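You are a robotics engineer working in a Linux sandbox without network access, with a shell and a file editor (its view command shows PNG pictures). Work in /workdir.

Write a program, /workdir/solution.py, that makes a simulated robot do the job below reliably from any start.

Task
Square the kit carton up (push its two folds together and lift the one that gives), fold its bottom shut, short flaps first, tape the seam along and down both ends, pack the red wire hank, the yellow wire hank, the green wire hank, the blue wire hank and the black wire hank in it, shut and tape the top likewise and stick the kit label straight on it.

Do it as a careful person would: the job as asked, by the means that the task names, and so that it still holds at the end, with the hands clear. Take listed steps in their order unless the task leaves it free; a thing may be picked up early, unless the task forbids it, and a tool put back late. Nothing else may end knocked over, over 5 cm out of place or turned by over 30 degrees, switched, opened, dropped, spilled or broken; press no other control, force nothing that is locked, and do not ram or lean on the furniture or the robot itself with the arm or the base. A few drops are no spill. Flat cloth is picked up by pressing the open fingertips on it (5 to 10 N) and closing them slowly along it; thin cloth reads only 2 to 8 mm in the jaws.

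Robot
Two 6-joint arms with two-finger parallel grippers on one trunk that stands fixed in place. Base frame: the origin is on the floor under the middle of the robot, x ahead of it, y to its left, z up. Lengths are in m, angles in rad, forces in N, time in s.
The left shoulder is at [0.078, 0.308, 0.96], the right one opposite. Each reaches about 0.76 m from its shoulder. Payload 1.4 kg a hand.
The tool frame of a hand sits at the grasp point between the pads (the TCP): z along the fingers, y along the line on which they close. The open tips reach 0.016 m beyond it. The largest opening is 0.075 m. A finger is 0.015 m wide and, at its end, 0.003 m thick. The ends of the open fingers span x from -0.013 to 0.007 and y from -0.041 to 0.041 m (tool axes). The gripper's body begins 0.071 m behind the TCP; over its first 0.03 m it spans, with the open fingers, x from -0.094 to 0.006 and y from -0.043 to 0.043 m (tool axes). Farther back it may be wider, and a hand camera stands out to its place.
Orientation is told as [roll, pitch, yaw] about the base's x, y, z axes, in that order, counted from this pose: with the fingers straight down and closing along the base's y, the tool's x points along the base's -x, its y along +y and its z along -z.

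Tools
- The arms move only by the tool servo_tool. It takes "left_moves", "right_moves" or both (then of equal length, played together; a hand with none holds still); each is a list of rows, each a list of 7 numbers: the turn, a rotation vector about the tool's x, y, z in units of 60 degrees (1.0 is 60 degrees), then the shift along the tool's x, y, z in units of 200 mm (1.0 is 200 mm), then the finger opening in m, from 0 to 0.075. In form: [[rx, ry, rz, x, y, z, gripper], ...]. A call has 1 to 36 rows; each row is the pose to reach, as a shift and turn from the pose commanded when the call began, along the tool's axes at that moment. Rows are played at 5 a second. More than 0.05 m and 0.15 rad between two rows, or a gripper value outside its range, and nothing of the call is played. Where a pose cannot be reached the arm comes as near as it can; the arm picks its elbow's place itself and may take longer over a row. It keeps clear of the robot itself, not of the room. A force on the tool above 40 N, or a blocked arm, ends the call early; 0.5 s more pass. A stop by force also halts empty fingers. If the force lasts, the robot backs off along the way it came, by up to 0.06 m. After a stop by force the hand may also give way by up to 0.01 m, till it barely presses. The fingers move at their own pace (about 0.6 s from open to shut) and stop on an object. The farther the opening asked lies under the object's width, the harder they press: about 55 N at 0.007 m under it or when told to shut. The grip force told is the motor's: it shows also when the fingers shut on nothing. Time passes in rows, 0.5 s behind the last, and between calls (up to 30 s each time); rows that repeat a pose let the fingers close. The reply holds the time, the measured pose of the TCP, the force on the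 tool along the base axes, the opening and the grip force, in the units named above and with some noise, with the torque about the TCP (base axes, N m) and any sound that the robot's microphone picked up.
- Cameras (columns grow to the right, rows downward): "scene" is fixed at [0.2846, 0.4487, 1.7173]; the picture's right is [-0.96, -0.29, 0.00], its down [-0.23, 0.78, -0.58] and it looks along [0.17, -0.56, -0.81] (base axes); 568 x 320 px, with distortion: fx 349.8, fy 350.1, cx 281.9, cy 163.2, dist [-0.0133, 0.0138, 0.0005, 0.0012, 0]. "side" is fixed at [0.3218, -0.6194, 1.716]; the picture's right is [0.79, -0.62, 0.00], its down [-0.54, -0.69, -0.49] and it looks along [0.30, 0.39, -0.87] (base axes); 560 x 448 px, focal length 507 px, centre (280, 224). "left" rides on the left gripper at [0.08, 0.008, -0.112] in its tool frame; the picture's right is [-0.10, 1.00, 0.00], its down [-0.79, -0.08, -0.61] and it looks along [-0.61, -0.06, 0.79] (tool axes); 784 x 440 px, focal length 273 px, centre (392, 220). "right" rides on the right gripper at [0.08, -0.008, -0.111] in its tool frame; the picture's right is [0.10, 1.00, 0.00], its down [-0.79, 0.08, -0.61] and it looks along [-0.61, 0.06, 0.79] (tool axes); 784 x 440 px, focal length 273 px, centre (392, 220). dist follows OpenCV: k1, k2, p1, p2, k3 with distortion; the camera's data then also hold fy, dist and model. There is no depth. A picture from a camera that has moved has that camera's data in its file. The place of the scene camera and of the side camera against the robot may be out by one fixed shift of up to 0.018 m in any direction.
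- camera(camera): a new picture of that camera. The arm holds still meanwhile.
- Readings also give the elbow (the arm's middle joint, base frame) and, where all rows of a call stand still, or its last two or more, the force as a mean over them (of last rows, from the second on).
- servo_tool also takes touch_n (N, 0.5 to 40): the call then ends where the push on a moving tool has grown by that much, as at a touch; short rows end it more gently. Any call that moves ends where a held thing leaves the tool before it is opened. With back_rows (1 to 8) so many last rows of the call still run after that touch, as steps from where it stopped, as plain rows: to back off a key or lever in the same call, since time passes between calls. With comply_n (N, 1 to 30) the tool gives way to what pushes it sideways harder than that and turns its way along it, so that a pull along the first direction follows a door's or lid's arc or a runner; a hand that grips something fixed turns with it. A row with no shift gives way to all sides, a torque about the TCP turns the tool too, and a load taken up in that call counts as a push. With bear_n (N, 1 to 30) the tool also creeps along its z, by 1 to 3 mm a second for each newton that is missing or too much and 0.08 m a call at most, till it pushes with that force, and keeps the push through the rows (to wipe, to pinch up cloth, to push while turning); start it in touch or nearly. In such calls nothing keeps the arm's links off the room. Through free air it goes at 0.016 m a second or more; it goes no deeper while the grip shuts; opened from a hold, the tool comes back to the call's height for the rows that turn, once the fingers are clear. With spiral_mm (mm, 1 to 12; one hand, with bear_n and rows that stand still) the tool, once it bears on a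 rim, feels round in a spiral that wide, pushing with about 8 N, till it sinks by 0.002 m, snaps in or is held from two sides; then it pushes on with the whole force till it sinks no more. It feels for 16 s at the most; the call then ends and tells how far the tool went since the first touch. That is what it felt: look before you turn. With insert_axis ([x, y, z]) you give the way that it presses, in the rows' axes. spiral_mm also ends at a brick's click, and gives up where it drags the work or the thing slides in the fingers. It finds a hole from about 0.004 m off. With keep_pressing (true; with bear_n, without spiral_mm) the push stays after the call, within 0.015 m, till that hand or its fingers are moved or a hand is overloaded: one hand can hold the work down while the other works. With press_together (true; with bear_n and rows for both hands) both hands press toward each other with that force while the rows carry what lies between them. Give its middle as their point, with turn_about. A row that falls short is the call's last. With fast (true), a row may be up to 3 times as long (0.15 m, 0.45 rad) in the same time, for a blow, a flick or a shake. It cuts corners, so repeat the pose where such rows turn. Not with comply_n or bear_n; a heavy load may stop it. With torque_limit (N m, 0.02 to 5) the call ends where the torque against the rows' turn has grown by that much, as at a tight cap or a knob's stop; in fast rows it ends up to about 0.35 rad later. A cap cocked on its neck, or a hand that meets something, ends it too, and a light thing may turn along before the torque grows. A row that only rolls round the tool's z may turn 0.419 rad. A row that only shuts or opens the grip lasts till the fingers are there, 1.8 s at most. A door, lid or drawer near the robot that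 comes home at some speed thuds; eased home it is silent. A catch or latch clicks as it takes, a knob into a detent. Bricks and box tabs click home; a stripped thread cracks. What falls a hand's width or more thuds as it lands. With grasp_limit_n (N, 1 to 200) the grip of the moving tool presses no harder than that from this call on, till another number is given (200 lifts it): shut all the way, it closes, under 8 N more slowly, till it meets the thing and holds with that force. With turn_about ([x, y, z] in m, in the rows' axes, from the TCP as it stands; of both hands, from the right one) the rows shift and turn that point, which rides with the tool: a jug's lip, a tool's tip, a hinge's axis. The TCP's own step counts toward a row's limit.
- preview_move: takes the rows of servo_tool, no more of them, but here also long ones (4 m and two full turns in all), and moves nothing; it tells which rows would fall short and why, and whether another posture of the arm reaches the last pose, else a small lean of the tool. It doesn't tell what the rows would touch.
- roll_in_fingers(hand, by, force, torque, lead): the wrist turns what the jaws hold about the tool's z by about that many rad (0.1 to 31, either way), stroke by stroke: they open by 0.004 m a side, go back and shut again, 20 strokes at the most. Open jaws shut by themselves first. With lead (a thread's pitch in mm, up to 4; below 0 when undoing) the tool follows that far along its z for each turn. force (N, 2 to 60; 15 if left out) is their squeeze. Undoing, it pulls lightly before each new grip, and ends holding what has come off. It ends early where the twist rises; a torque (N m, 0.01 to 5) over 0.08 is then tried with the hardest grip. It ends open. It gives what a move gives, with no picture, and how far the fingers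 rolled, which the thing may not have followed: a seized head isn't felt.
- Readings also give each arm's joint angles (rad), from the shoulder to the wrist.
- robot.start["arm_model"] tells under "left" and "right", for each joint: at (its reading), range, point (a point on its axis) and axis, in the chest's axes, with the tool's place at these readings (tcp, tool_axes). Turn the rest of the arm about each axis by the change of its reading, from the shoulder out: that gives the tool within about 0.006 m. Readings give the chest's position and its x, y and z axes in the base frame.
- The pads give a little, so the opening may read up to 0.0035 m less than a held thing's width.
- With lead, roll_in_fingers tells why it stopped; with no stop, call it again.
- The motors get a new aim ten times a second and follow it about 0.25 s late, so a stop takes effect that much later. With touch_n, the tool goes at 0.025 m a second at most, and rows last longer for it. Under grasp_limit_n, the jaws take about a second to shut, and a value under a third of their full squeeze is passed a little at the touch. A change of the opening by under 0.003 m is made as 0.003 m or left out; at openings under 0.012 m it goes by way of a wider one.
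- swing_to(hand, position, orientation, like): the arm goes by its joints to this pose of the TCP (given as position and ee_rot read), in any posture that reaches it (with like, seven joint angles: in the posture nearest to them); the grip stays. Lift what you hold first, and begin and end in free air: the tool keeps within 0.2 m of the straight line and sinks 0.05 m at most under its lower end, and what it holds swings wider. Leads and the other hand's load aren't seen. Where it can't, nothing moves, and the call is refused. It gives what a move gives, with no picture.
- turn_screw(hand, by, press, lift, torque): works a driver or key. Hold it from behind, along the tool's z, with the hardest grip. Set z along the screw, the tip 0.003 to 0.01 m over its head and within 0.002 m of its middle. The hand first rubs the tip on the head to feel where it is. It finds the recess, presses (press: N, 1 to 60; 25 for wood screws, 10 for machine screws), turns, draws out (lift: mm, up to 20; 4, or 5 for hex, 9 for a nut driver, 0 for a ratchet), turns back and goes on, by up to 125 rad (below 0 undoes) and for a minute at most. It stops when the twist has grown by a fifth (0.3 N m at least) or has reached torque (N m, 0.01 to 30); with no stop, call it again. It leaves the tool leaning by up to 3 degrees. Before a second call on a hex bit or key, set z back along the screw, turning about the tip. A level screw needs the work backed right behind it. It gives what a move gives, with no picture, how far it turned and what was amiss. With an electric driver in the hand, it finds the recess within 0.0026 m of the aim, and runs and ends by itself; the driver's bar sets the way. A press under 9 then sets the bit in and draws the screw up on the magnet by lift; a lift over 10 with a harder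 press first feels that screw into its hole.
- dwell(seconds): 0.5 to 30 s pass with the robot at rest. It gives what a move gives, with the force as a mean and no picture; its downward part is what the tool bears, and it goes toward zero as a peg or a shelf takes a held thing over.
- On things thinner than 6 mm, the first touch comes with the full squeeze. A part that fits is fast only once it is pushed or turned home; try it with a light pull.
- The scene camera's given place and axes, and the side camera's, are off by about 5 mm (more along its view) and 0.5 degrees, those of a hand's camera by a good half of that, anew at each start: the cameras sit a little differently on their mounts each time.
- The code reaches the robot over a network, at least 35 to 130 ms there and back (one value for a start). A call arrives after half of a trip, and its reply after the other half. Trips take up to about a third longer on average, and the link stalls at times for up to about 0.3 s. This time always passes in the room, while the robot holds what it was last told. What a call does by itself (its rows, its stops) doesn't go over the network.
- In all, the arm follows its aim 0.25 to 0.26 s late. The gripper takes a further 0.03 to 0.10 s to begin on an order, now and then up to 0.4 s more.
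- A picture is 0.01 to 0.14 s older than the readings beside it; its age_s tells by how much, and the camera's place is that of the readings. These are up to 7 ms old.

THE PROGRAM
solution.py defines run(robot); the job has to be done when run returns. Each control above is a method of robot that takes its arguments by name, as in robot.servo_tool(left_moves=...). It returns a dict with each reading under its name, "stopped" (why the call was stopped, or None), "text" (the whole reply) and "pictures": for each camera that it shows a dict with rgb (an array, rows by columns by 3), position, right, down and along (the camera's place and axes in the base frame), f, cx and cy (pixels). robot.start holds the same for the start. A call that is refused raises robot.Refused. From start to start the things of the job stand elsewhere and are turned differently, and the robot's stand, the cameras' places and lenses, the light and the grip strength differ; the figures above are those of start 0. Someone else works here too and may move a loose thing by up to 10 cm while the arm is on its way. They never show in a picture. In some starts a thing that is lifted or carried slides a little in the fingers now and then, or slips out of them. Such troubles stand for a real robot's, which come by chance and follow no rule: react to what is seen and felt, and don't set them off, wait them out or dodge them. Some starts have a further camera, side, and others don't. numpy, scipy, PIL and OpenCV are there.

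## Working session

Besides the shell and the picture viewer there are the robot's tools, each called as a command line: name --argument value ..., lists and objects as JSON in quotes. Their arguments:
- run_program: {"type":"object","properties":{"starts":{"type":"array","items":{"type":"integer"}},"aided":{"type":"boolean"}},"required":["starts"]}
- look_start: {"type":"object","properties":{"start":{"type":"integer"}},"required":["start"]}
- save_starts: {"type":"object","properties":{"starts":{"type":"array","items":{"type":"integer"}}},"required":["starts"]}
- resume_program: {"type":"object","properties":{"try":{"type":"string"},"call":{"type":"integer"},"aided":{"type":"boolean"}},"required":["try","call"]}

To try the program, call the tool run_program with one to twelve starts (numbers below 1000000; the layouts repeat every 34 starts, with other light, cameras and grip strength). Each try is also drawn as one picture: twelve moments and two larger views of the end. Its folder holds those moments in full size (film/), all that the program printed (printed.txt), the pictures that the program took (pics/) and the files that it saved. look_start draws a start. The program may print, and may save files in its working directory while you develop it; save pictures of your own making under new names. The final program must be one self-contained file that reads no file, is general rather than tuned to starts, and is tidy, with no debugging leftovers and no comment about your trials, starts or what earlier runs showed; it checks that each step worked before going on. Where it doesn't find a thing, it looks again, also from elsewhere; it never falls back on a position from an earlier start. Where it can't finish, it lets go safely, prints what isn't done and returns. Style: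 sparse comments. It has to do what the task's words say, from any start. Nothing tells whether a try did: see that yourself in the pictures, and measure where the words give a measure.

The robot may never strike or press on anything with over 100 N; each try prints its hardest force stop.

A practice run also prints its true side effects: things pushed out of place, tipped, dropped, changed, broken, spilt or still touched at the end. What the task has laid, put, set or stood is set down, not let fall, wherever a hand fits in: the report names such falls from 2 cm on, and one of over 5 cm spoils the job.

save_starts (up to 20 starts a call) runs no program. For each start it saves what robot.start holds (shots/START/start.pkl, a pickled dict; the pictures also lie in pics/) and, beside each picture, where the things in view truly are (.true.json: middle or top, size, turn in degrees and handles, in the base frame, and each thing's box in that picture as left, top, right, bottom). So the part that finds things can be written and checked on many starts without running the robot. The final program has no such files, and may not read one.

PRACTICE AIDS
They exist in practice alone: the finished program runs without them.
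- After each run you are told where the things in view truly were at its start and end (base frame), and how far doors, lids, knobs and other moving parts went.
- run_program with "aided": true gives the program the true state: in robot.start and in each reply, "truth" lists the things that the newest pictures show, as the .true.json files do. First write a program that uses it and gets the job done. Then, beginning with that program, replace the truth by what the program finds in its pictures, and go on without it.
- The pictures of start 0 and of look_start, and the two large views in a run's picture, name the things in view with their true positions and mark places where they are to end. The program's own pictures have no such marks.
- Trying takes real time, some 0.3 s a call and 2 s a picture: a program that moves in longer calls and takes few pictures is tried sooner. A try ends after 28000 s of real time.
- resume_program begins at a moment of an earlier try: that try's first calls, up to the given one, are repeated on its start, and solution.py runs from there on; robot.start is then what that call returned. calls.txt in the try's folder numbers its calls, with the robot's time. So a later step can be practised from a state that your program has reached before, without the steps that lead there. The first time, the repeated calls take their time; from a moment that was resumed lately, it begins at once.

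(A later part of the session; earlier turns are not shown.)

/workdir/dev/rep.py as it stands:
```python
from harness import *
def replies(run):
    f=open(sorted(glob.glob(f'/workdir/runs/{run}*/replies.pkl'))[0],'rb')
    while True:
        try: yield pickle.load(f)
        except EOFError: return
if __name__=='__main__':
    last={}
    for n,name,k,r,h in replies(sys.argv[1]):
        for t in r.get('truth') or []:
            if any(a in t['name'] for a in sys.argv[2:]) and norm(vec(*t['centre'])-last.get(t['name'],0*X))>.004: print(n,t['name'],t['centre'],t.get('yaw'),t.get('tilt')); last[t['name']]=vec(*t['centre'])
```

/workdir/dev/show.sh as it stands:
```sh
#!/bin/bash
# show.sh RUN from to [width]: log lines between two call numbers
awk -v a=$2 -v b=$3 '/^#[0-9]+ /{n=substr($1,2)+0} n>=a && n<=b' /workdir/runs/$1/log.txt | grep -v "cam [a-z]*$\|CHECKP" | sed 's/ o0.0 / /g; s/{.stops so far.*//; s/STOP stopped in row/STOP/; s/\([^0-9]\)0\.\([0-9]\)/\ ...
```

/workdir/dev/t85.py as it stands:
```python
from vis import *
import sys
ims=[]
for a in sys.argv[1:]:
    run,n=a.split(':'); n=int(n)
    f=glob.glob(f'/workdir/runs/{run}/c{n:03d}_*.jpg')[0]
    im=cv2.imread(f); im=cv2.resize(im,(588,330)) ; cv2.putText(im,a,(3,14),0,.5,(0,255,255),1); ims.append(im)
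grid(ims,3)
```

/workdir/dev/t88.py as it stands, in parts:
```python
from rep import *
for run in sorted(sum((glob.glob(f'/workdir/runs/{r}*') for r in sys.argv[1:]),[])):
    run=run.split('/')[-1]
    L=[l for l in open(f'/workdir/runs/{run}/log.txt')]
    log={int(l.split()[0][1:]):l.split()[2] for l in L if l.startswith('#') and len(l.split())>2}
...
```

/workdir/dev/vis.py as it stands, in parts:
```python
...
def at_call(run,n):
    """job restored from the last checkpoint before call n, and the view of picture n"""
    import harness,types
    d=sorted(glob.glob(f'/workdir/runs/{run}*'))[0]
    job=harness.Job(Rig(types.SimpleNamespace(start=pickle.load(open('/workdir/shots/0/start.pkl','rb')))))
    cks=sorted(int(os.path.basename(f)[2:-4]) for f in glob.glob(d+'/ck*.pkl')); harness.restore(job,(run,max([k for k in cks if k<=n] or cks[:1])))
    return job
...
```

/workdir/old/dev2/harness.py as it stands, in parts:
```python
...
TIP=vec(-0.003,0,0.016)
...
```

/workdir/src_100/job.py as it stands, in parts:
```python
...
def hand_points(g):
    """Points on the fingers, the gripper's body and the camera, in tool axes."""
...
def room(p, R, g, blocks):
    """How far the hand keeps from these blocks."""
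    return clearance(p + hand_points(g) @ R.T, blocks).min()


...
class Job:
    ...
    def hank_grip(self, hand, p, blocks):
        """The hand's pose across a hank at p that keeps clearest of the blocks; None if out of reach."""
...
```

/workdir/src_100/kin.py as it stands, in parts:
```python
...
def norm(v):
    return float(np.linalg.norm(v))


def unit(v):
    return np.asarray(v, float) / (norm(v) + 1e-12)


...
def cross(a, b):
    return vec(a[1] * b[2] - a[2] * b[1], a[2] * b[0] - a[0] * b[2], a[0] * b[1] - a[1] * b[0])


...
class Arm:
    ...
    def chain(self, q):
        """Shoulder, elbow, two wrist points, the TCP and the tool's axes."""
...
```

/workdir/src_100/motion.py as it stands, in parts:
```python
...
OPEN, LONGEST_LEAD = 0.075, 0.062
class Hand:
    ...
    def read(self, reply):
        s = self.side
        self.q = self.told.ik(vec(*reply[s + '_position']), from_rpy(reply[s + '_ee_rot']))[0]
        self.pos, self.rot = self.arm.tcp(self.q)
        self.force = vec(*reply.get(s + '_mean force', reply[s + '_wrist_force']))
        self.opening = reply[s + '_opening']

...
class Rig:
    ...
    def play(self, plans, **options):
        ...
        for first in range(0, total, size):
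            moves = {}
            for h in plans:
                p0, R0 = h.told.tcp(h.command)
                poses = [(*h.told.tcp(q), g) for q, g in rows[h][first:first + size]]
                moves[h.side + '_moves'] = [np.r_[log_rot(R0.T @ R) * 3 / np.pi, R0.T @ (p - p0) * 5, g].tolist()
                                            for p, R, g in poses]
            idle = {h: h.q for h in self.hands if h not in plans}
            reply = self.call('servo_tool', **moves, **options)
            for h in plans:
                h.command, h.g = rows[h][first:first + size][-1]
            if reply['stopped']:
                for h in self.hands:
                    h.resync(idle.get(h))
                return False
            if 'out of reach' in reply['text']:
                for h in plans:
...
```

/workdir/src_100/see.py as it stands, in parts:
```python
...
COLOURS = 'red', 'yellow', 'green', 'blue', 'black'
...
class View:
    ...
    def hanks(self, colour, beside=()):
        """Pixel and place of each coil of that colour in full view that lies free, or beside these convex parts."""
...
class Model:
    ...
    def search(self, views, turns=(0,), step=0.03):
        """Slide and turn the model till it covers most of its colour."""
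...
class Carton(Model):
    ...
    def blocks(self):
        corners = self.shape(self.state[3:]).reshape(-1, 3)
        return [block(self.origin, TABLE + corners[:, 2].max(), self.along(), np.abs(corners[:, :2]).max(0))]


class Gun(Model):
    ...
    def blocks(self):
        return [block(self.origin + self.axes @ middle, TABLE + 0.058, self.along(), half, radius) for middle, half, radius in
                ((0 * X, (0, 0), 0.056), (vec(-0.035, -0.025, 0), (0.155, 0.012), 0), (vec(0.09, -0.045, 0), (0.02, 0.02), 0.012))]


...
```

View /workdir/out/a.png

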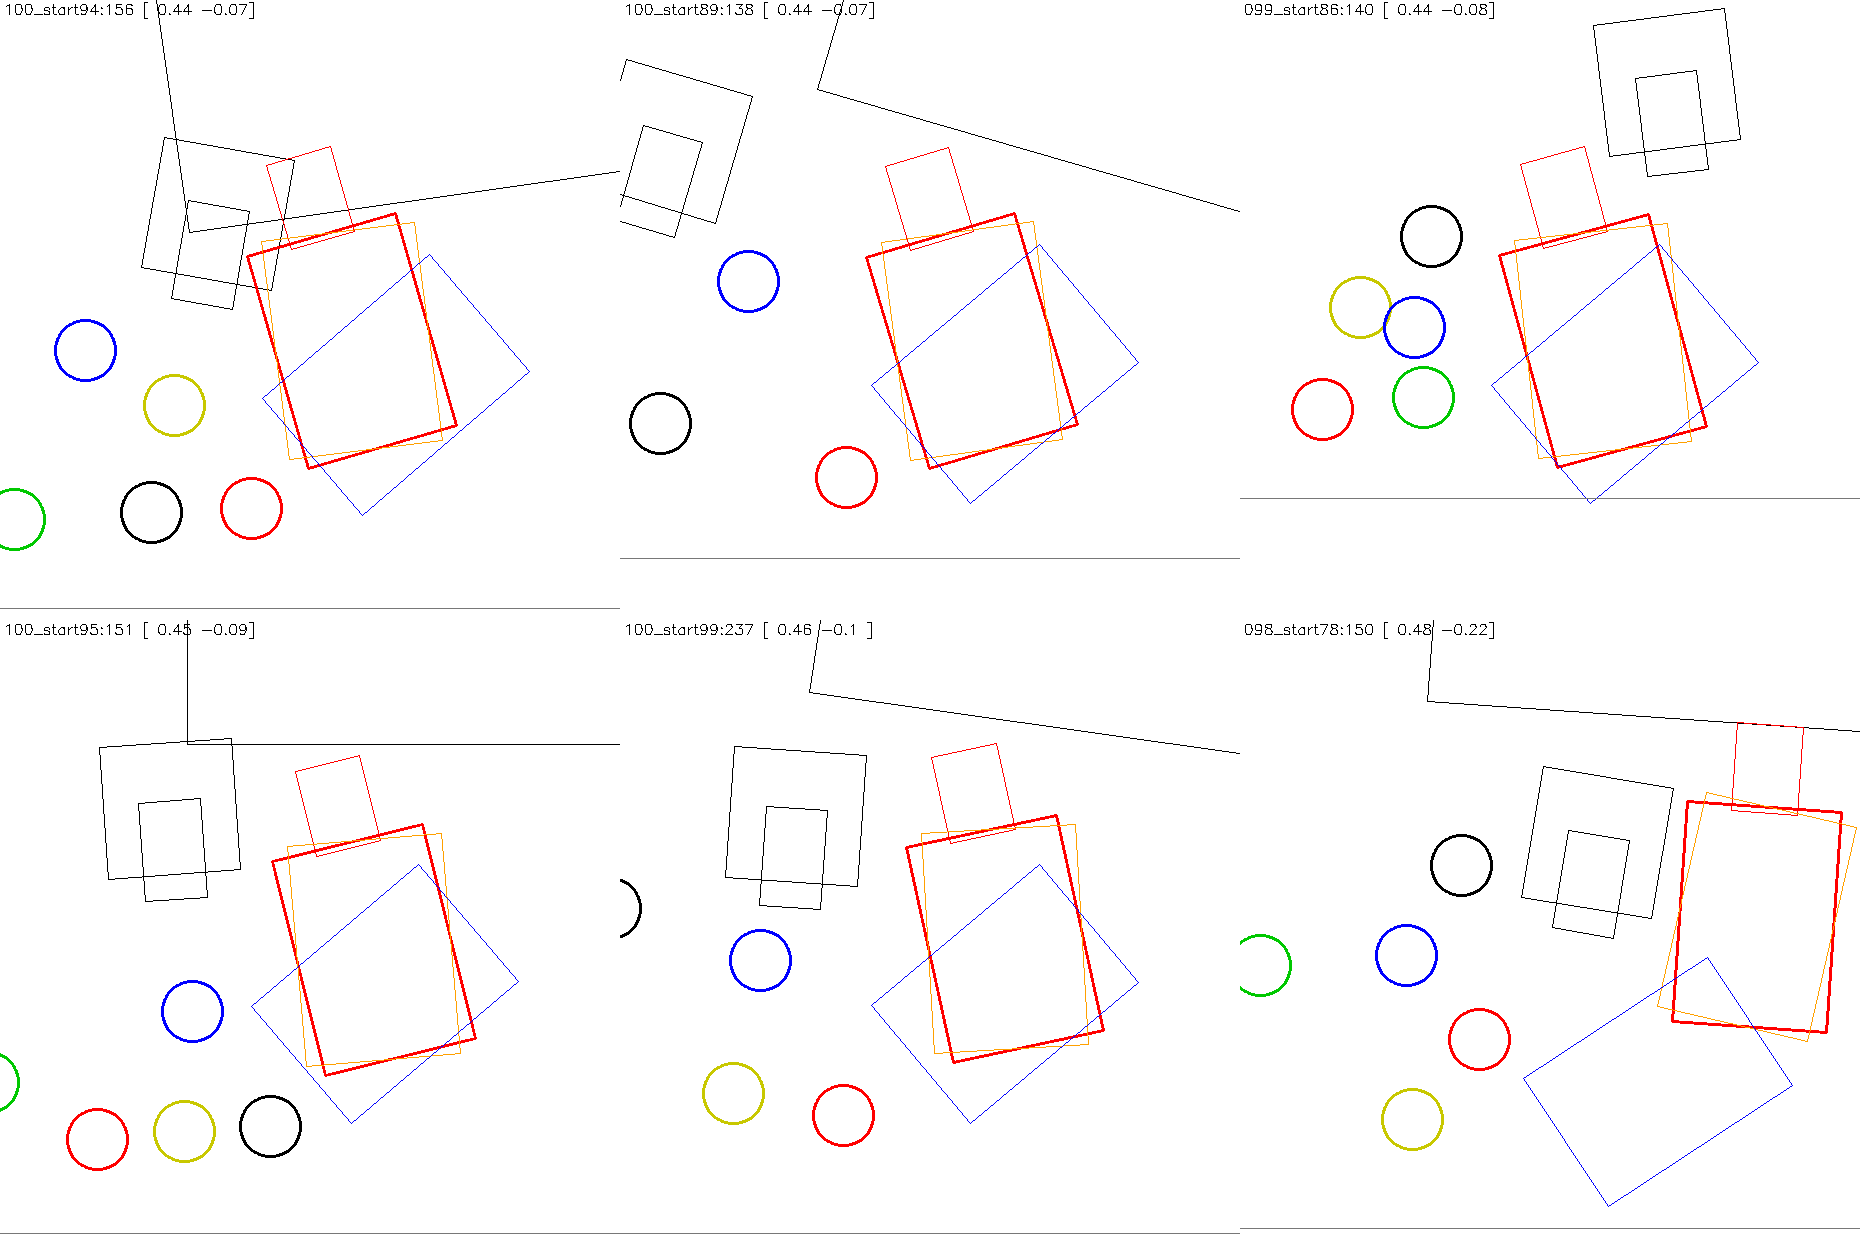

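```bash
cd /workdir; for r in runs/*_start26 runs/*_start60; do echo "$r $(grep -h '^plan' $r/log.txt | sed 's/0\.74//g') $(tail -n 1 $r/log.txt | cut -c1-100)"; done | tail -n 12; cd dev; ./show.sh 100_start99 290 345 200 | grep -v " cam " | head -60
```

```text
runs/*_start26  
runs/089_start60  
runs/090_start60 plan [ 0.4  -0.28  ] [ 0.4  -0.13  ] [ 0.4  -0.11  ] [ 0.42 -0.1   ] CHECKPOINT 515
Carton upright [ .411 -.098] [-50  91  -3  -1  -0   1] 147 [.08 .02]
#294 put_in:882  L[.432 -.097 .934] F[-9 10 -2] o.0534 e[-2 3 -11][1 1 0]
#295 put_in:883  L[.457 -.09 .787] F[-12 13 1] o.0534 e[-3 1 -3][0 1 0]
#296 put_in:885  L[.46 -.094 .789] F[-6 6 2] o.0654 e[1 -2 -2][0 0 -1]  | RBF=91
#297 put_in:886  L[.435 -.1 .947] F[12 -13 4] o.0654 e[1 0 1][0 0 0]
#298 shows_in_box:891  L[.39 -.114 .957] F[10 -16 6] o.075 e[-3 -1 -3][0 1 0]
in box green [6, 10, 8, 0, 0]
#300 fly:111  L[.433 .123 .96 ] F[7 -5 3] o.075 e[1 -1 0][0 0 0]
#301 take_hank:235  L[.429 .125 .826] F[1 -0 4] o.075 e[-3 1 -5][0 1 0]
#302 take_hank:236  L[.433 .124 .83 ] F[-1 1 -5] o.075 e[2 0 -1][0 0 0]
hank moved [-.001  .001  .001]
end [(array([.434, .082]), .76, array([-.11 , -.994]), array([.012, 0   ]), -.008)] .008
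#304 fly:111  L[.432 .129 .962] F[6 -4 2] o.075 e[-1 0 2][0 0 0]
#305 take_hank:235  L[.429 .129 .828] F[-0 -2 4] o.075 e[-3 0 -3][0 0 0]
#306 take_hank:236  L[.432 .127 .83 ] F[-8 2 1] o.075 e[0 -2 0][0 0 0]
hank moved [ .001 -0     0   ]
#308 take_hank:246  L[.433 .127 .789] F[0 -2 5] o.075 e[-1 -2 -2][0 0 0]
#309 take_hank:248  L[.432 .128 .76 ] F[-0 -1 5] o.075 e[-2 0 -1][0 0 0]
#310 take_hank:249  L[.437 .126 .763] F[-1 -0 6] o.0387 e[3 -3 2][-1 -1 0]
#311 take_hank:251  L[.435 .126 .806] F[-0 -0 -1] e[1 -3 6][-1 0 0] STOP 3 (left hand): the held thing left the tool; the commanded pose is now the measured one {'stopped in row 3 (left hand)': 'the h
#312 take_hank:254  L[.432 .129 .767] F[1 -2 3] e[-2 1 -4][1 1 0]
#313 take_hank:255  L[.435 .128 .768] F[1 -2 4] o.075 e[1 0 -3][0 0 0]
#314 take_hank:256  L[.439 .128 .836] F[-1 -1 -4] o.075 e[5 -1 5][-1 -1 0]
#316 fly:111  L[.5 .057 .959] F[-13 10 -6] o.075 e[2 0 -1][0 0 0]
#317 fly:111 swing_to L[.499 .058 .957] F[8 -6 3] o.075 e[0 1 -3][0 0 0]
#318 take_hank:235  L[.494 .058 .842] F[4 -2 11] o.075 e[-5 1 11][0 1 0]
#319 take_hank:236  L[.494 .057 .842] F[5 -4 17] o.075 e[-4 0 11][-1 1 0]
#320 take_hank:236  L[.494 .056 .841] F[-4 3 18] o.075 e[-4 0 10][-1 1 0]
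#326 fly:111  L[.49 .057 .957] F[14 -9 4] o.075 e[1 0 -3][0 0 0]  | C[.474, -.053, .787] yaw-50.0 tilt90
#327 take_hank:235  L[.492 .05 .847] F[5 -2 13] o.0747 e[3 -7 16][-2 -1 0]  | C[.482, -.062, .787] yaw-51.0 tilt90
#328 take_hank:236  L[.493 .05 .846] F[4 -1 17] o.0747 e[3 -7 15][-2 -1 0]
#329 take_hank:236  L[.493 .05 .845] F[2 1 20] o.0746 e[3 -7 14][-2 -1 0]
#335 fly:111  L[.498 .051 .955] F[2 -0 1] o.075 e[6 -2 -5][0 -1 0]  | C[.483, -.064, .787] yaw-51.0 tilt90
#336 take_hank:235  L[.498 .047 .848] F[5 -3 12] o.0747 e[5 -6 17][-2 -1 0]  | C[.49, -.072, .787] yaw-51.0 tilt90
#337 take_hank:236  L[.498 .047 .847] F[1 2 15] o.0747 e[6 -6 16][-2 -2 0]
#338 take_hank:236  L[.497 .047 .846] F[1 2 18] o.0747 e[5 -6 15][-2 -2 0]
#344 fly:111  L[.496 .055 .958] F[-13 9 -6] o.075 e[2 1 -2][0 0 0]  | FTF=-1
#345 take_hank:235  L[.503 .052 .848] F[4 -3 12] o.0747 e[8 -3 17][-2 -1 0]  | C[.498, -.079, .787] yaw-52.0 tilt89grep: runs/*_start26/log.txt: No such file or directory
tail: cannot open 'runs/*_start26/log.txt' for reading: No such file or directory
```

```bash
cd /workdir/dev; cat > t90.py <<'E'
from rep import *
run,a,b=sys.argv[1],int(sys.argv[2]),int(sys.argv[3]); last=''
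for n,name,k,r,h in replies(run):
    if a<=n<=b:
        s=' '.join(f"{t.get('colour','')}{t['centre']}t{t.get('tilt')}" for t in r.get('truth') or [] if 'hank' in t['name'] and t['centre'][1]>-.02)
        if s!=last: print(n,s)
        last=s
E
python t90.py 100_start99 299 345; python t85.py 100_start99:303 100_start99:307 100_start99:315 100_start99:321 100_start99:322 100_start99:323; ls ../runs/100_start99/c3[12]*.jpg
```

```text
299 [0.443, 0.117, 0.753]t0 [0.492, 0.266, 0.753]t0
310 [0.45, 0.108, 0.754]t5 [0.492, 0.266, 0.753]t0
311 [0.493, 0.047, 0.753]t0 [0.492, 0.266, 0.753]t0
../runs/100_start99/c315_left.jpg
../runs/100_start99/c321_left.jpg
../runs/100_start99/c322_left.jpg
../runs/100_start99/c323_right.jpg
../runs/100_start99/c324_scene.jpg
../runs/100_start99/c325_side.jpg
```

View /workdir/out/a.png

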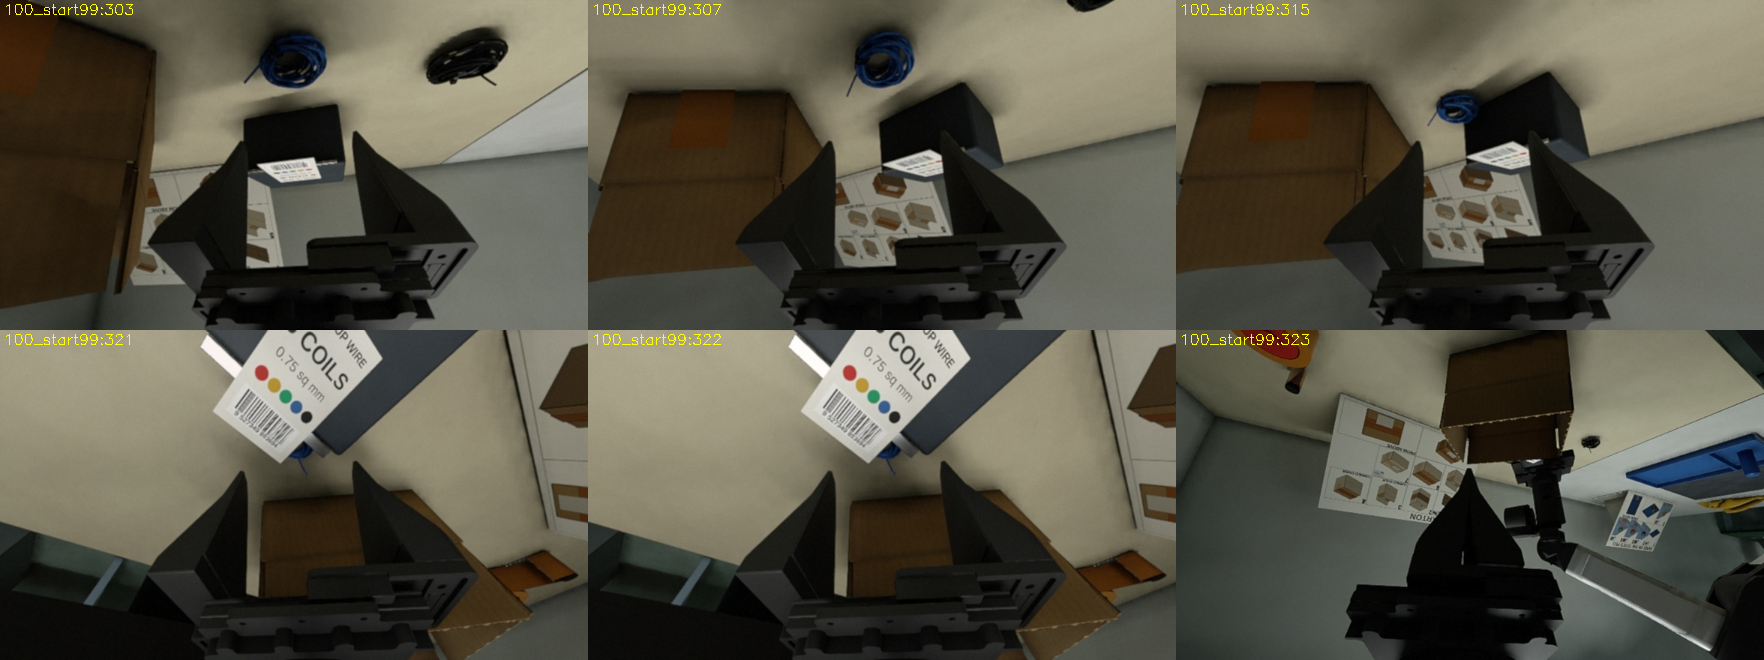

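```bash
cd /workdir/dev; cat > t91.py <<'E'
from rep import *
rows=[]
for run in sorted(sum((glob.glob(f'/workdir/runs/{r}*') for r in sys.argv[1:]),[])):
    run=run.split('/')[-1]
    log={int(l.split()[0][1:]):l.split()[2] for l in open(f'/workdir/runs/{run}/log.txt') if l.startswith('#') and len(l.split())>2}
    prev=None; RS=list(replies(run))
    for i,(n,name,k,r,H) in enumerate(RS):
        if log.get(n,'').startswith('take_hank') and name=='servo_tool':
            for s in SIDES:
                if s+'_moves' in k and k[s+'_moves'][-1][6]==0 and RS[i-1][3].get(s+'_opening',0)>.07:
                    h=RS[i-1][4][s]; tp=h['pos']+h['rot']@TIP
                    hk=[vec(*t['centre']) for t in RS[i-1][3].get('truth') or [] if 'hank' in t['name']]
                    if not hk: continue
                    c=min(hk,key=lambda p:norm(p-tp)); tw=unit(-h['rot'][:,0]*LEVEL); lean=np.degrees(np.arcsin(h['rot'][:,2]@tw))
                    c2=min([vec(*t['centre']) for t in r.get('truth') or [] if 'hank' in t['name']],key=lambda p:norm(p-tp))
                    rows.append((lean,(tp-c)@tw*1000,(tp-c)@cross(Z,tw)*1000,(tp[2]-TABLE)*1000,r[s+'_opening']*1000,RS[i+1][3][s+'_opening']*1000,(c2-c)@tw*1000,run,n,s))
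for lo,hi in((-30,-6),(-6,6),(6,18),(18,30),(30,40),(40,50)):
    A=np.array([r[:7] for r in rows if lo<=r[0]<hi])
    if len(A): print(lo,hi,len(A),A.mean(0).round(1),A.std(0).round(1))
for r in rows:
    if r[4]<47 or r[5]<47 or abs(r[6])>4: print(np.round(r[:7]),*r[7:])
E
python t91.py 098_ 099_ 100_
```

```text
-30 -6 5 [-12.   -0.8   0.2   6.   48.7  48.7  -0.6] [0.3 5.5 3.8 1.1 3.6 3.6 0.7]
-6 6 102 [ 0.4 -1.1 -0.6  4.2 49.  49.  -0. ] [1.3 5.6 5.3 1.2 3.2 3.2 0.7]
6 18 33 [11.6 -2.4 -2.7  4.5 48.6 48.5  0.1] [2.2 5.1 4.2 1.5 5.4 5.5 0.6]
18 30 30 [23.5  0.8 -2.1  5.  45.3 45.2  0.9] [1.3 6.7 5.3 1.8 8.6 8.6 2.1]
30 40 25 [35.8  1.6 -3.8  7.9 46.1 46.3  2.6] [ 1.   8.   5.1  2.2 10.4 14.   5.6]
40 50 27 [44.1  2.2 -2.8  8.  44.5 48.1  1.4] [ 1.3  6.3  5.6  2.6 15.3 15.9  5.5]
[35. -5. -8.  3.  0. 75. 23.] 098_start68 28 left
[44. -7. -7.  3.  0. 75. 24.] 098_start68 41 left
[-1.  2. -9.  2. 46. 46. -1.] 098_start68 90 left
[24.  7. -9.  4. 45. 45.  0.] 098_start68 110 left
[36. 10.  0.  9. 47. 47. -0.] 098_start70 253 left
[ 0.  2.  4.  4. 46. 46.  0.] 098_start70 331 left
[36.  9. -8.  9. 45. 45. -0.] 098_start71 311 left
[48.  3.  8.  8. 45. 45.  0.] 098_start71 339 left
[11.  0. -9.  4. 46. 46. -1.] 098_start72 46 left
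[ 0. -3.  5.  7. 45. 45. -0.] 098_start72 280 left
[20. -9. -6.  5. 46. 46.  1.] 098_start72 355 left
[44.  8. -4.  8. 46. 46. -0.] 098_start73 31 left
[ 12.  -7. -17.   4.  25.  24.   1.] 098_start73 455 left
[ 0.  1. -2.  5. 46. 46. -0.] 098_start73 473 left
[23.  4. 13.  3. 23. 23.  7.] 098_start74 322 left
[43. -8. -3. 10. 14.  0.  3.] 098_start75 381 left
[49. -5. -0.  6.  0. 75. 12.] 098_start75 397 left
[36. -8. -1.  6. 38.  8. 13.] 098_start75 420 left
[39. -6. -1.  3. 45. 45.  0.] 098_start75 435 left
[-0.  2. -5.  4. 45. 45. -1.] 098_start75 458 left
[36. -2.  7.  9. 44. 43. -0.] 098_start75 481 left
[36. 12. -9.  8. 46. 46.  2.] 098_start75 506 left
[ 2. -3. -3.  3. 46. 46.  0.] 098_start75 528 left
[36. 11. -1.  9. 46. 46.  2.] 098_start76 289 left
[ 0. -0.  2.  5. 46. 46. -1.] 098_start77 296 left
[ 0.  3. -1.  5. 45. 45. -1.] 098_start78 26 left
[-0.  5. -7.  5. 45. 45. -0.] 098_start78 441 left
[ 7.  5. -6.  4. 46. 46. -0.] 098_start78 486 left
[ -0.  -8. -19.   4.  46.  46.   3.] 098_start79 25 left
[-0.  2. -8.  2. 46. 46. -0.] 099_start68 63 left
[ 23.   6. -12.   3.  45.  45.   0.] 099_start68 84 left
[ 44.   1. -12.  11.  44.  44. -10.] 099_start68 460 left
[24.  5. -7.  4. 44. 44. -0.] 099_start68 481 left
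[ 4.  3. -2.  3. 45. 45. -0.] 099_start69 266 left
[12.  3.  1.  5. 45. 45.  0.] 099_start69 332 left
[36. 14. -1. 10. 46. 46.  5.] 099_start70 254 left
[10.  7. -6.  8. 46. 46.  0.] 099_start70 317 left
[ 0.  0.  7.  5. 46. 46. -1.] 099_start70 335 left
[44.  9. -1.  9. 45. 45. -0.] 099_start73 31 left
[11.  1. -6.  5. 47. 47.  0.] 099_start73 378 left
[-0.  0. -3.  4. 46. 46. -0.] 099_start73 396 left
[12. -4. -0.  8. 46. 46. -0.] 099_start80 240 left
[-12.   2.  -7.   6.  45.  45.  -1.] 099_start80 383 left
[-0.  1. -7.  2. 45. 45.  1.] 099_start81 28 left
[44.  3. -5.  7. 45. 45.  0.] 099_start81 71 right
[12.  6. -2.  5. 45. 45.  0.] 099_start81 301 left
[12.  1. -5.  2. 45. 45.  1.] 099_start82 30 left
[-0. -2. -3.  4. 45. 45.  0.] 099_start82 49 left
[-0.  0. -7.  6. 45. 45.  0.] 099_start82 324 left
[24. -2.  7.  7. 45. 45. -0.] 099_start82 346 left
[-12.   4.   1.   7.  45.  45.   0.] 099_start82 367 left
[36.  2.  0. 11. 45. 45. -0.] 099_start82 385 left
[ 44.   0. -12.  10.  40.   0.   6.] 099_start83 356 left
[23. -0. -5.  4. 46. 46.  0.] 099_start84 32 left
[ 32. -14.  -6.   7.  46.  46.   9.] 099_start84 296 left
[  6. -11.  -0.   5.  47.  47.   0.] 099_start84 316 left
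[23. -1. -3.  3. 45. 45.  0.] 099_start85 51 left
[23. 12.  6.  4. 22. 22.  6.] 099_start85 321 left
[16. -6.  1.  4. 46. 46.  0.] 099_start85 343 left
[ 1.  1. -3. -0. 45. 45. -1.] 099_start85 383 left
[12.  1. -3.  5. 45. 45. -1.] 099_start86 307 left
[ 4.  6. -7.  3. 46. 46. -1.] 099_start86 377 left
[21. -2. -2.  4. 46. 46.  0.] 099_start86 398 left
[-0. -9. -3.  3. 46. 46. -1.] 099_start87 44 left
[-0. -8. -3.  7. 46. 46. -1.] 099_start87 279 left
[24. -5. -9.  8. 45. 45.  0.] 099_start87 302 left
[-0. -2. -5.  7. 45. 45.  1.] 099_start87 377 left
[ 0. -3.  6.  4. 46. 46.  0.] 100_start89 291 left
[ 0. -6. -1.  4. 45. 45.  0.] 100_start89 332 left
[36.  4. -9.  8. 45. 45. -1.] 100_start90 285 left
[-0.  1. -6.  3. 45. 45.  0.] 100_start90 304 left
[ 21. -12.   0.   4.  46.  46.   0.] 100_start90 326 left
[ -0.  -1. -10.   2.  45.  45.   2.] 100_start91 53 left
[ 44.   3. -13.   8.  45.  45.   1.] 100_start91 477 left
[ -0. -15.  12.   4.  46.  46.  -1.] 100_start91 523 left
[ 24. -11.  -2.   8.  44.  43.   0.] 100_start91 562 left
[-0.  3.  5.  2. 45. 45. -1.] 100_start92 51 left
[-0. -1. -3.  5. 45. 45.  0.] 100_start92 284 left
[ 4.  3. -3.  4. 47. 47.  0.] 100_start92 305 left
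[ 3. -5. -2.  4. 47. 47.  0.] 100_start92 372 left
[ 15. -14.   2.   4.  45.  45.   0.] 100_start93 307 left
[24.  8. -8.  7. 45. 45.  0.] 100_start94 24 left
[ 0.  4. -3.  4. 47. 47.  1.] 100_start94 55 left
[-0.  8. -3.  5. 45. 45. -0.] 100_start95 25 left
[-0.  2. -3.  7. 46. 46. -0.] 100_start95 266 left
[-0.  2. -7.  5. 45. 45.  0.] 100_start95 284 left
[-0.  3. -5.  5. 44. 44.  1.] 100_start95 303 left
[13.  6. -4.  4. 47. 47.  3.] 100_start96 45 left
[23.  3.  1.  6. 46. 46. -1.] 100_start96 350 left
[43.  8.  2.  5. 44. 44. -0.] 100_start97 44 left
[24. 10. -5.  3. 47. 47. -0.] 100_start97 61 left
[24.  6. -5.  7. 19. 19.  8.] 100_start97 318 left
[-0.  5. -4.  6. 44. 44.  1.] 100_start97 342 left
[-0.  4. -1.  4. 46. 46.  0.] 100_start97 362 left
[24.  5. -4.  8. 46. 46.  1.] 100_start98 229 left
[ 3. -5.  7.  3. 45. 45.  0.] 100_start98 269 left
[36. -4.  1.  9. 39.  0. 11.] 100_start99 310 left
```

```bash
cd /workdir/dev; cat > t92.py <<'E'
from vis import *
from job import *
import re
for run in sorted(sum((glob.glob(f'/workdir/runs/{r}*') for r in sys.argv[1:]),[])):
    L=open(run+'/log.txt').read(); run=run.split('/')[-1]
    m=re.search(r'CHECKPOINT (\d+)\n== pack',L)
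    if not m: continue
    J=at_call(run,int(m[1])); o=[]
    for c in COLOURS:
        p=J.eyes.hanks[c]; g=J.hank_grip(J.left,p,J.eyes.blocks(c))
        o.append(f'{min(room(*g,w,J.eyes.blocks(c)) for w in (OPEN,.035))*1000:.0f}/{np.degrees(np.arccos(-g[1][2,2])):.0f}' if g else '-'); del J.eyes.hanks[c]
    print(run[-2:],*o,end=' | ')
E
grep -B1 "== pack" ../runs/100_start99/log.txt; python t92.py 098_ 099_ 100_
```

```text
CHECKPOINT 237
== pack
70 13/36 24/0 34/0 23/36 74/0 | 71 22/12 24/36 28/36 40/0 76/0 | 72 26/0 69/0 34/36 23/12 27/12 | 73 19/0 28/0 29/44 13/12 52/0 | 74 24/12 25/0 101/0 14/24 27/36 | 75 31/36 29/0 24/24 27/36 41/0 | 76 25/0 20/44 31/0 38/0 25/36 | 77 22/44 26/0 45/0 35/12 67/12 | 78 23/44 26/0 54/0 25/0 24/24 | 68 29/12 25/0 23/44 27/24 28/0 | 69 26/0 8/36 48/0 19/12 32/12 | 70 16/36 24/0 34/0 21/36 68/0 | 73 18/0 28/0 24/44 14/12 52/0 | 80 27/12 22/12 28/12 19/44 24/0 | 81 23/0 27/44 36/0 28/36 49/0 | 82 3/0 25/0 24/12 26/24 30/36 | 83 26/12 26/24 25/0 40/0 11/44 | 84 23/44 27/0 46/24 95/0 25/12 | 85 22/44 35/24 56/12 24/0 39/0 | 86 30/12 19/0 7/0 29/0 69/12 | 87 25/0 18/36 20/44 16/36 87/0 | 88 28/0 36/0 42/12 31/24 20/0 | 89 33/36 40/0 33/12 38/0 68/0 | 90 67/0 24/44 24/0 44/12 26/0 | 91 19/44 34/0 26/0 28/36 36/24 | 92 31/0 26/0 13/36 29/44 45/0 | 93 28/0 58/0 27/0 44/12 25/36 | 95 26/0 26/0 50/0 28/44 18/44 | 96 20/44 34/0 53/0 29/44 26/24 | 97 27/12 22/36 26/24 60/0 25/0 | 98 27/24 31/0 29/0 29/0 28/0 | 99 29/36 41/0 55/0 30/36 34/0 | 
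```

```bash
cd /workdir/dev; cat > t93.py <<'E'
from rep import *
def cloud(side,pos,rot,g):
    arm=Arm(side); q=arm.ik(pos,rot)[0]; pts,R=arm.chain(q)
    P=np.vstack([np.linspace(a,b,8) for a,b in zip(pts[:3],pts[1:4])]); r=np.full(len(P),.04)
    H=pos+hand_points(g)@rot.T
    return np.vstack([P,H]),np.r_[r,np.zeros(len(H))]
def gap(a,b):
    return (np.linalg.norm(a[0][:,None]-b[0][None],axis=2)-a[1][:,None]-b[1][None]).min()
if __name__=='__main__':
  best={}
  for run in sorted(sum((glob.glob(f'/workdir/runs/{r}*') for r in sys.argv[1:]),[])):
    run=run.split('/')[-1]
    log={int(l.split()[0][1:]):l.split()[2].split(':')[0] for l in open(f'/workdir/runs/{run}/log.txt') if l.startswith('#') and len(l.split())>2}
    for n,name,k,r,H in replies(run):
        if name not in('servo_tool','swing_to') or 'left_opening' not in r: continue
        d=gap(*[cloud(s,H[s]['pos'],H[s]['rot'],r[s+'_opening']) for s in SIDES]); w=log.get(n)
        if 'other arm' in r['text'] or 'leant' in r['text']: print(run,n,w,round(d*1000),re.findall('other arm|the [a-z ]* leant on [a-z ,0-9]*N',r['text']))
        best.setdefault(w,[]).append((round(d*1000),run[-2:],n))
  for w,v in best.items(): print(w,sorted(v)[:4])
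E
python t93.py 099_ 100_
```

```text
099_start85 653 ends_taped 30 ['other arm']
099_start85 656 ends_taped 31 ['other arm']
099_start87 650 ends_taped 36 ['other arm']
099_start87 818 ends_taped 36 ['other arm']
099_start87 821 ends_taped 36 ['other arm']
100_start91 76 fly 38 ['the right forearm leant on something, up to 5 N']
100_start91 77 park 38 ['other arm']
100_start91 80 park 38 ['other arm']
100_start91 83 park 38 ['other arm']
100_start91 771 fly 13 ['other arm']
100_start91 773 take_label 12 ['other arm']
100_start91 779 take_label 11 ['other arm']
100_start91 812 fly 11 ['other arm']
100_start95 547 fly 23 ['other arm']
100_start96 481 fly 17 ['other arm']
100_start96 483 take_label 17 ['other arm']
100_start96 490 take_label 18 ['other arm']
100_start98 445 fly 17 ['other arm']
100_start98 449 take_label 74 ['other arm']
survey [(117, '68', 13), (117, '82', 13), (118, '69', 13), (118, '80', 13)]
fly [(7, '80', 366), (8, '91', 813), (11, '91', 772), (11, '91', 812)]
take_hank [(108, '73', 43), (110, '73', 42), (114, '82', 60), (116, '82', 59)]
park [(38, '91', 77), (38, '91', 80), (38, '91', 82), (38, '91', 83)]
land [(86, '90', 54), (87, '90', 55), (88, '91', 93), (89, '82', 96)]
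slide_flat [(78, '90', 57), (82, '82', 97), (82, '82', 98), (84, '69', 27)]
squeeze_open [(244, '83', 83), (244, '83', 84), (244, '94', 100), (246, '94', 99)]
break_creases [(158, '97', 108), (161, '87', 104), (162, '90', 86), (162, '95', 71)]
stand_up [(125, '94', 131), (125, '94', 132), (135, '94', 130), (149, '94', 133)]
fold_pair [(33, '89', 410), (34, '91', 199), (34, '91', 646), (35, '87', 438)]
fold_short [(91, '81', 163), (91, '82', 169), (91, '85', 410), (91, '90', 125)]
carry_box [(148, '89', 388), (148, '89', 389), (155, '90', 390), (155, '90', 391)]
fold_long [(27, '86', 185), (27, '89', 132), (27, '89', 411), (28, '85', 445)]
hold_down [(27, '89', 412), (28, '86', 186), (28, '89', 133), (29, '85', 446)]
take_gun [(122, '86', 483), (128, '86', 229), (129, '88', 421), (129, '89', 151)]
tape_far_half [(85, '86', 232), (85, '86', 486), (85, '86', 488), (87, '86', 487)]
roll [(72, '86', 490), (73, '86', 235), (81, '89', 200), (81, '96', 207)]
tape_near_half [(129, '91', 352), (135, '97', 218), (136, '88', 207), (136, '88', 439)]
let_go_of_lid [(179, '87', 636), (180, '85', 563), (181, '84', 440), (183, '84', 198)]
put_gun_back [(237, '73', 483), (237, '73', 484), (237, '73', 485), (237, '73', 486)]
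ends_taped [(12, '68', 795), (23, '68', 797), (30, '68', 704), (30, '85', 653)]
shove_box [(141, '68', 298), (141, '68', 732), (141, '73', 554), (142, '68', 641)]
seal [(160, '68', 305), (175, '91', 381), (181, '68', 739), (181, '91', 265)]
through [(137, '90', 224), (137, '90', 225), (137, '99', 214), (138, '90', 226)]
tip_over [(177, '84', 220), (177, '85', 264), (177, '99', 213), (178, '73', 278)]
set_upright [(166, '89', 257), (170, '93', 227), (170, '99', 229), (173, '83', 251)]
put_in [(5, '80', 374), (9, '80', 371), (56, '80', 373), (58, '68', 451)]
shows_in_box [(7, '80', 375), (37, '68', 471), (38, '68', 426), (41, '95', 314)]
take_label [(11, '91', 779), (11, '91', 780), (12, '91', 773), (12, '91', 774)]
lay_label [(104, '85', 679), (112, '89', 496), (115, '80', 566), (119, '70', 550)]
rub_label [(247, '85', 700), (257, '89', 517), (263, '85', 699), (267, '70', 572)]
draw_in [(324, '90', 26), (349, '90', 25)]
```

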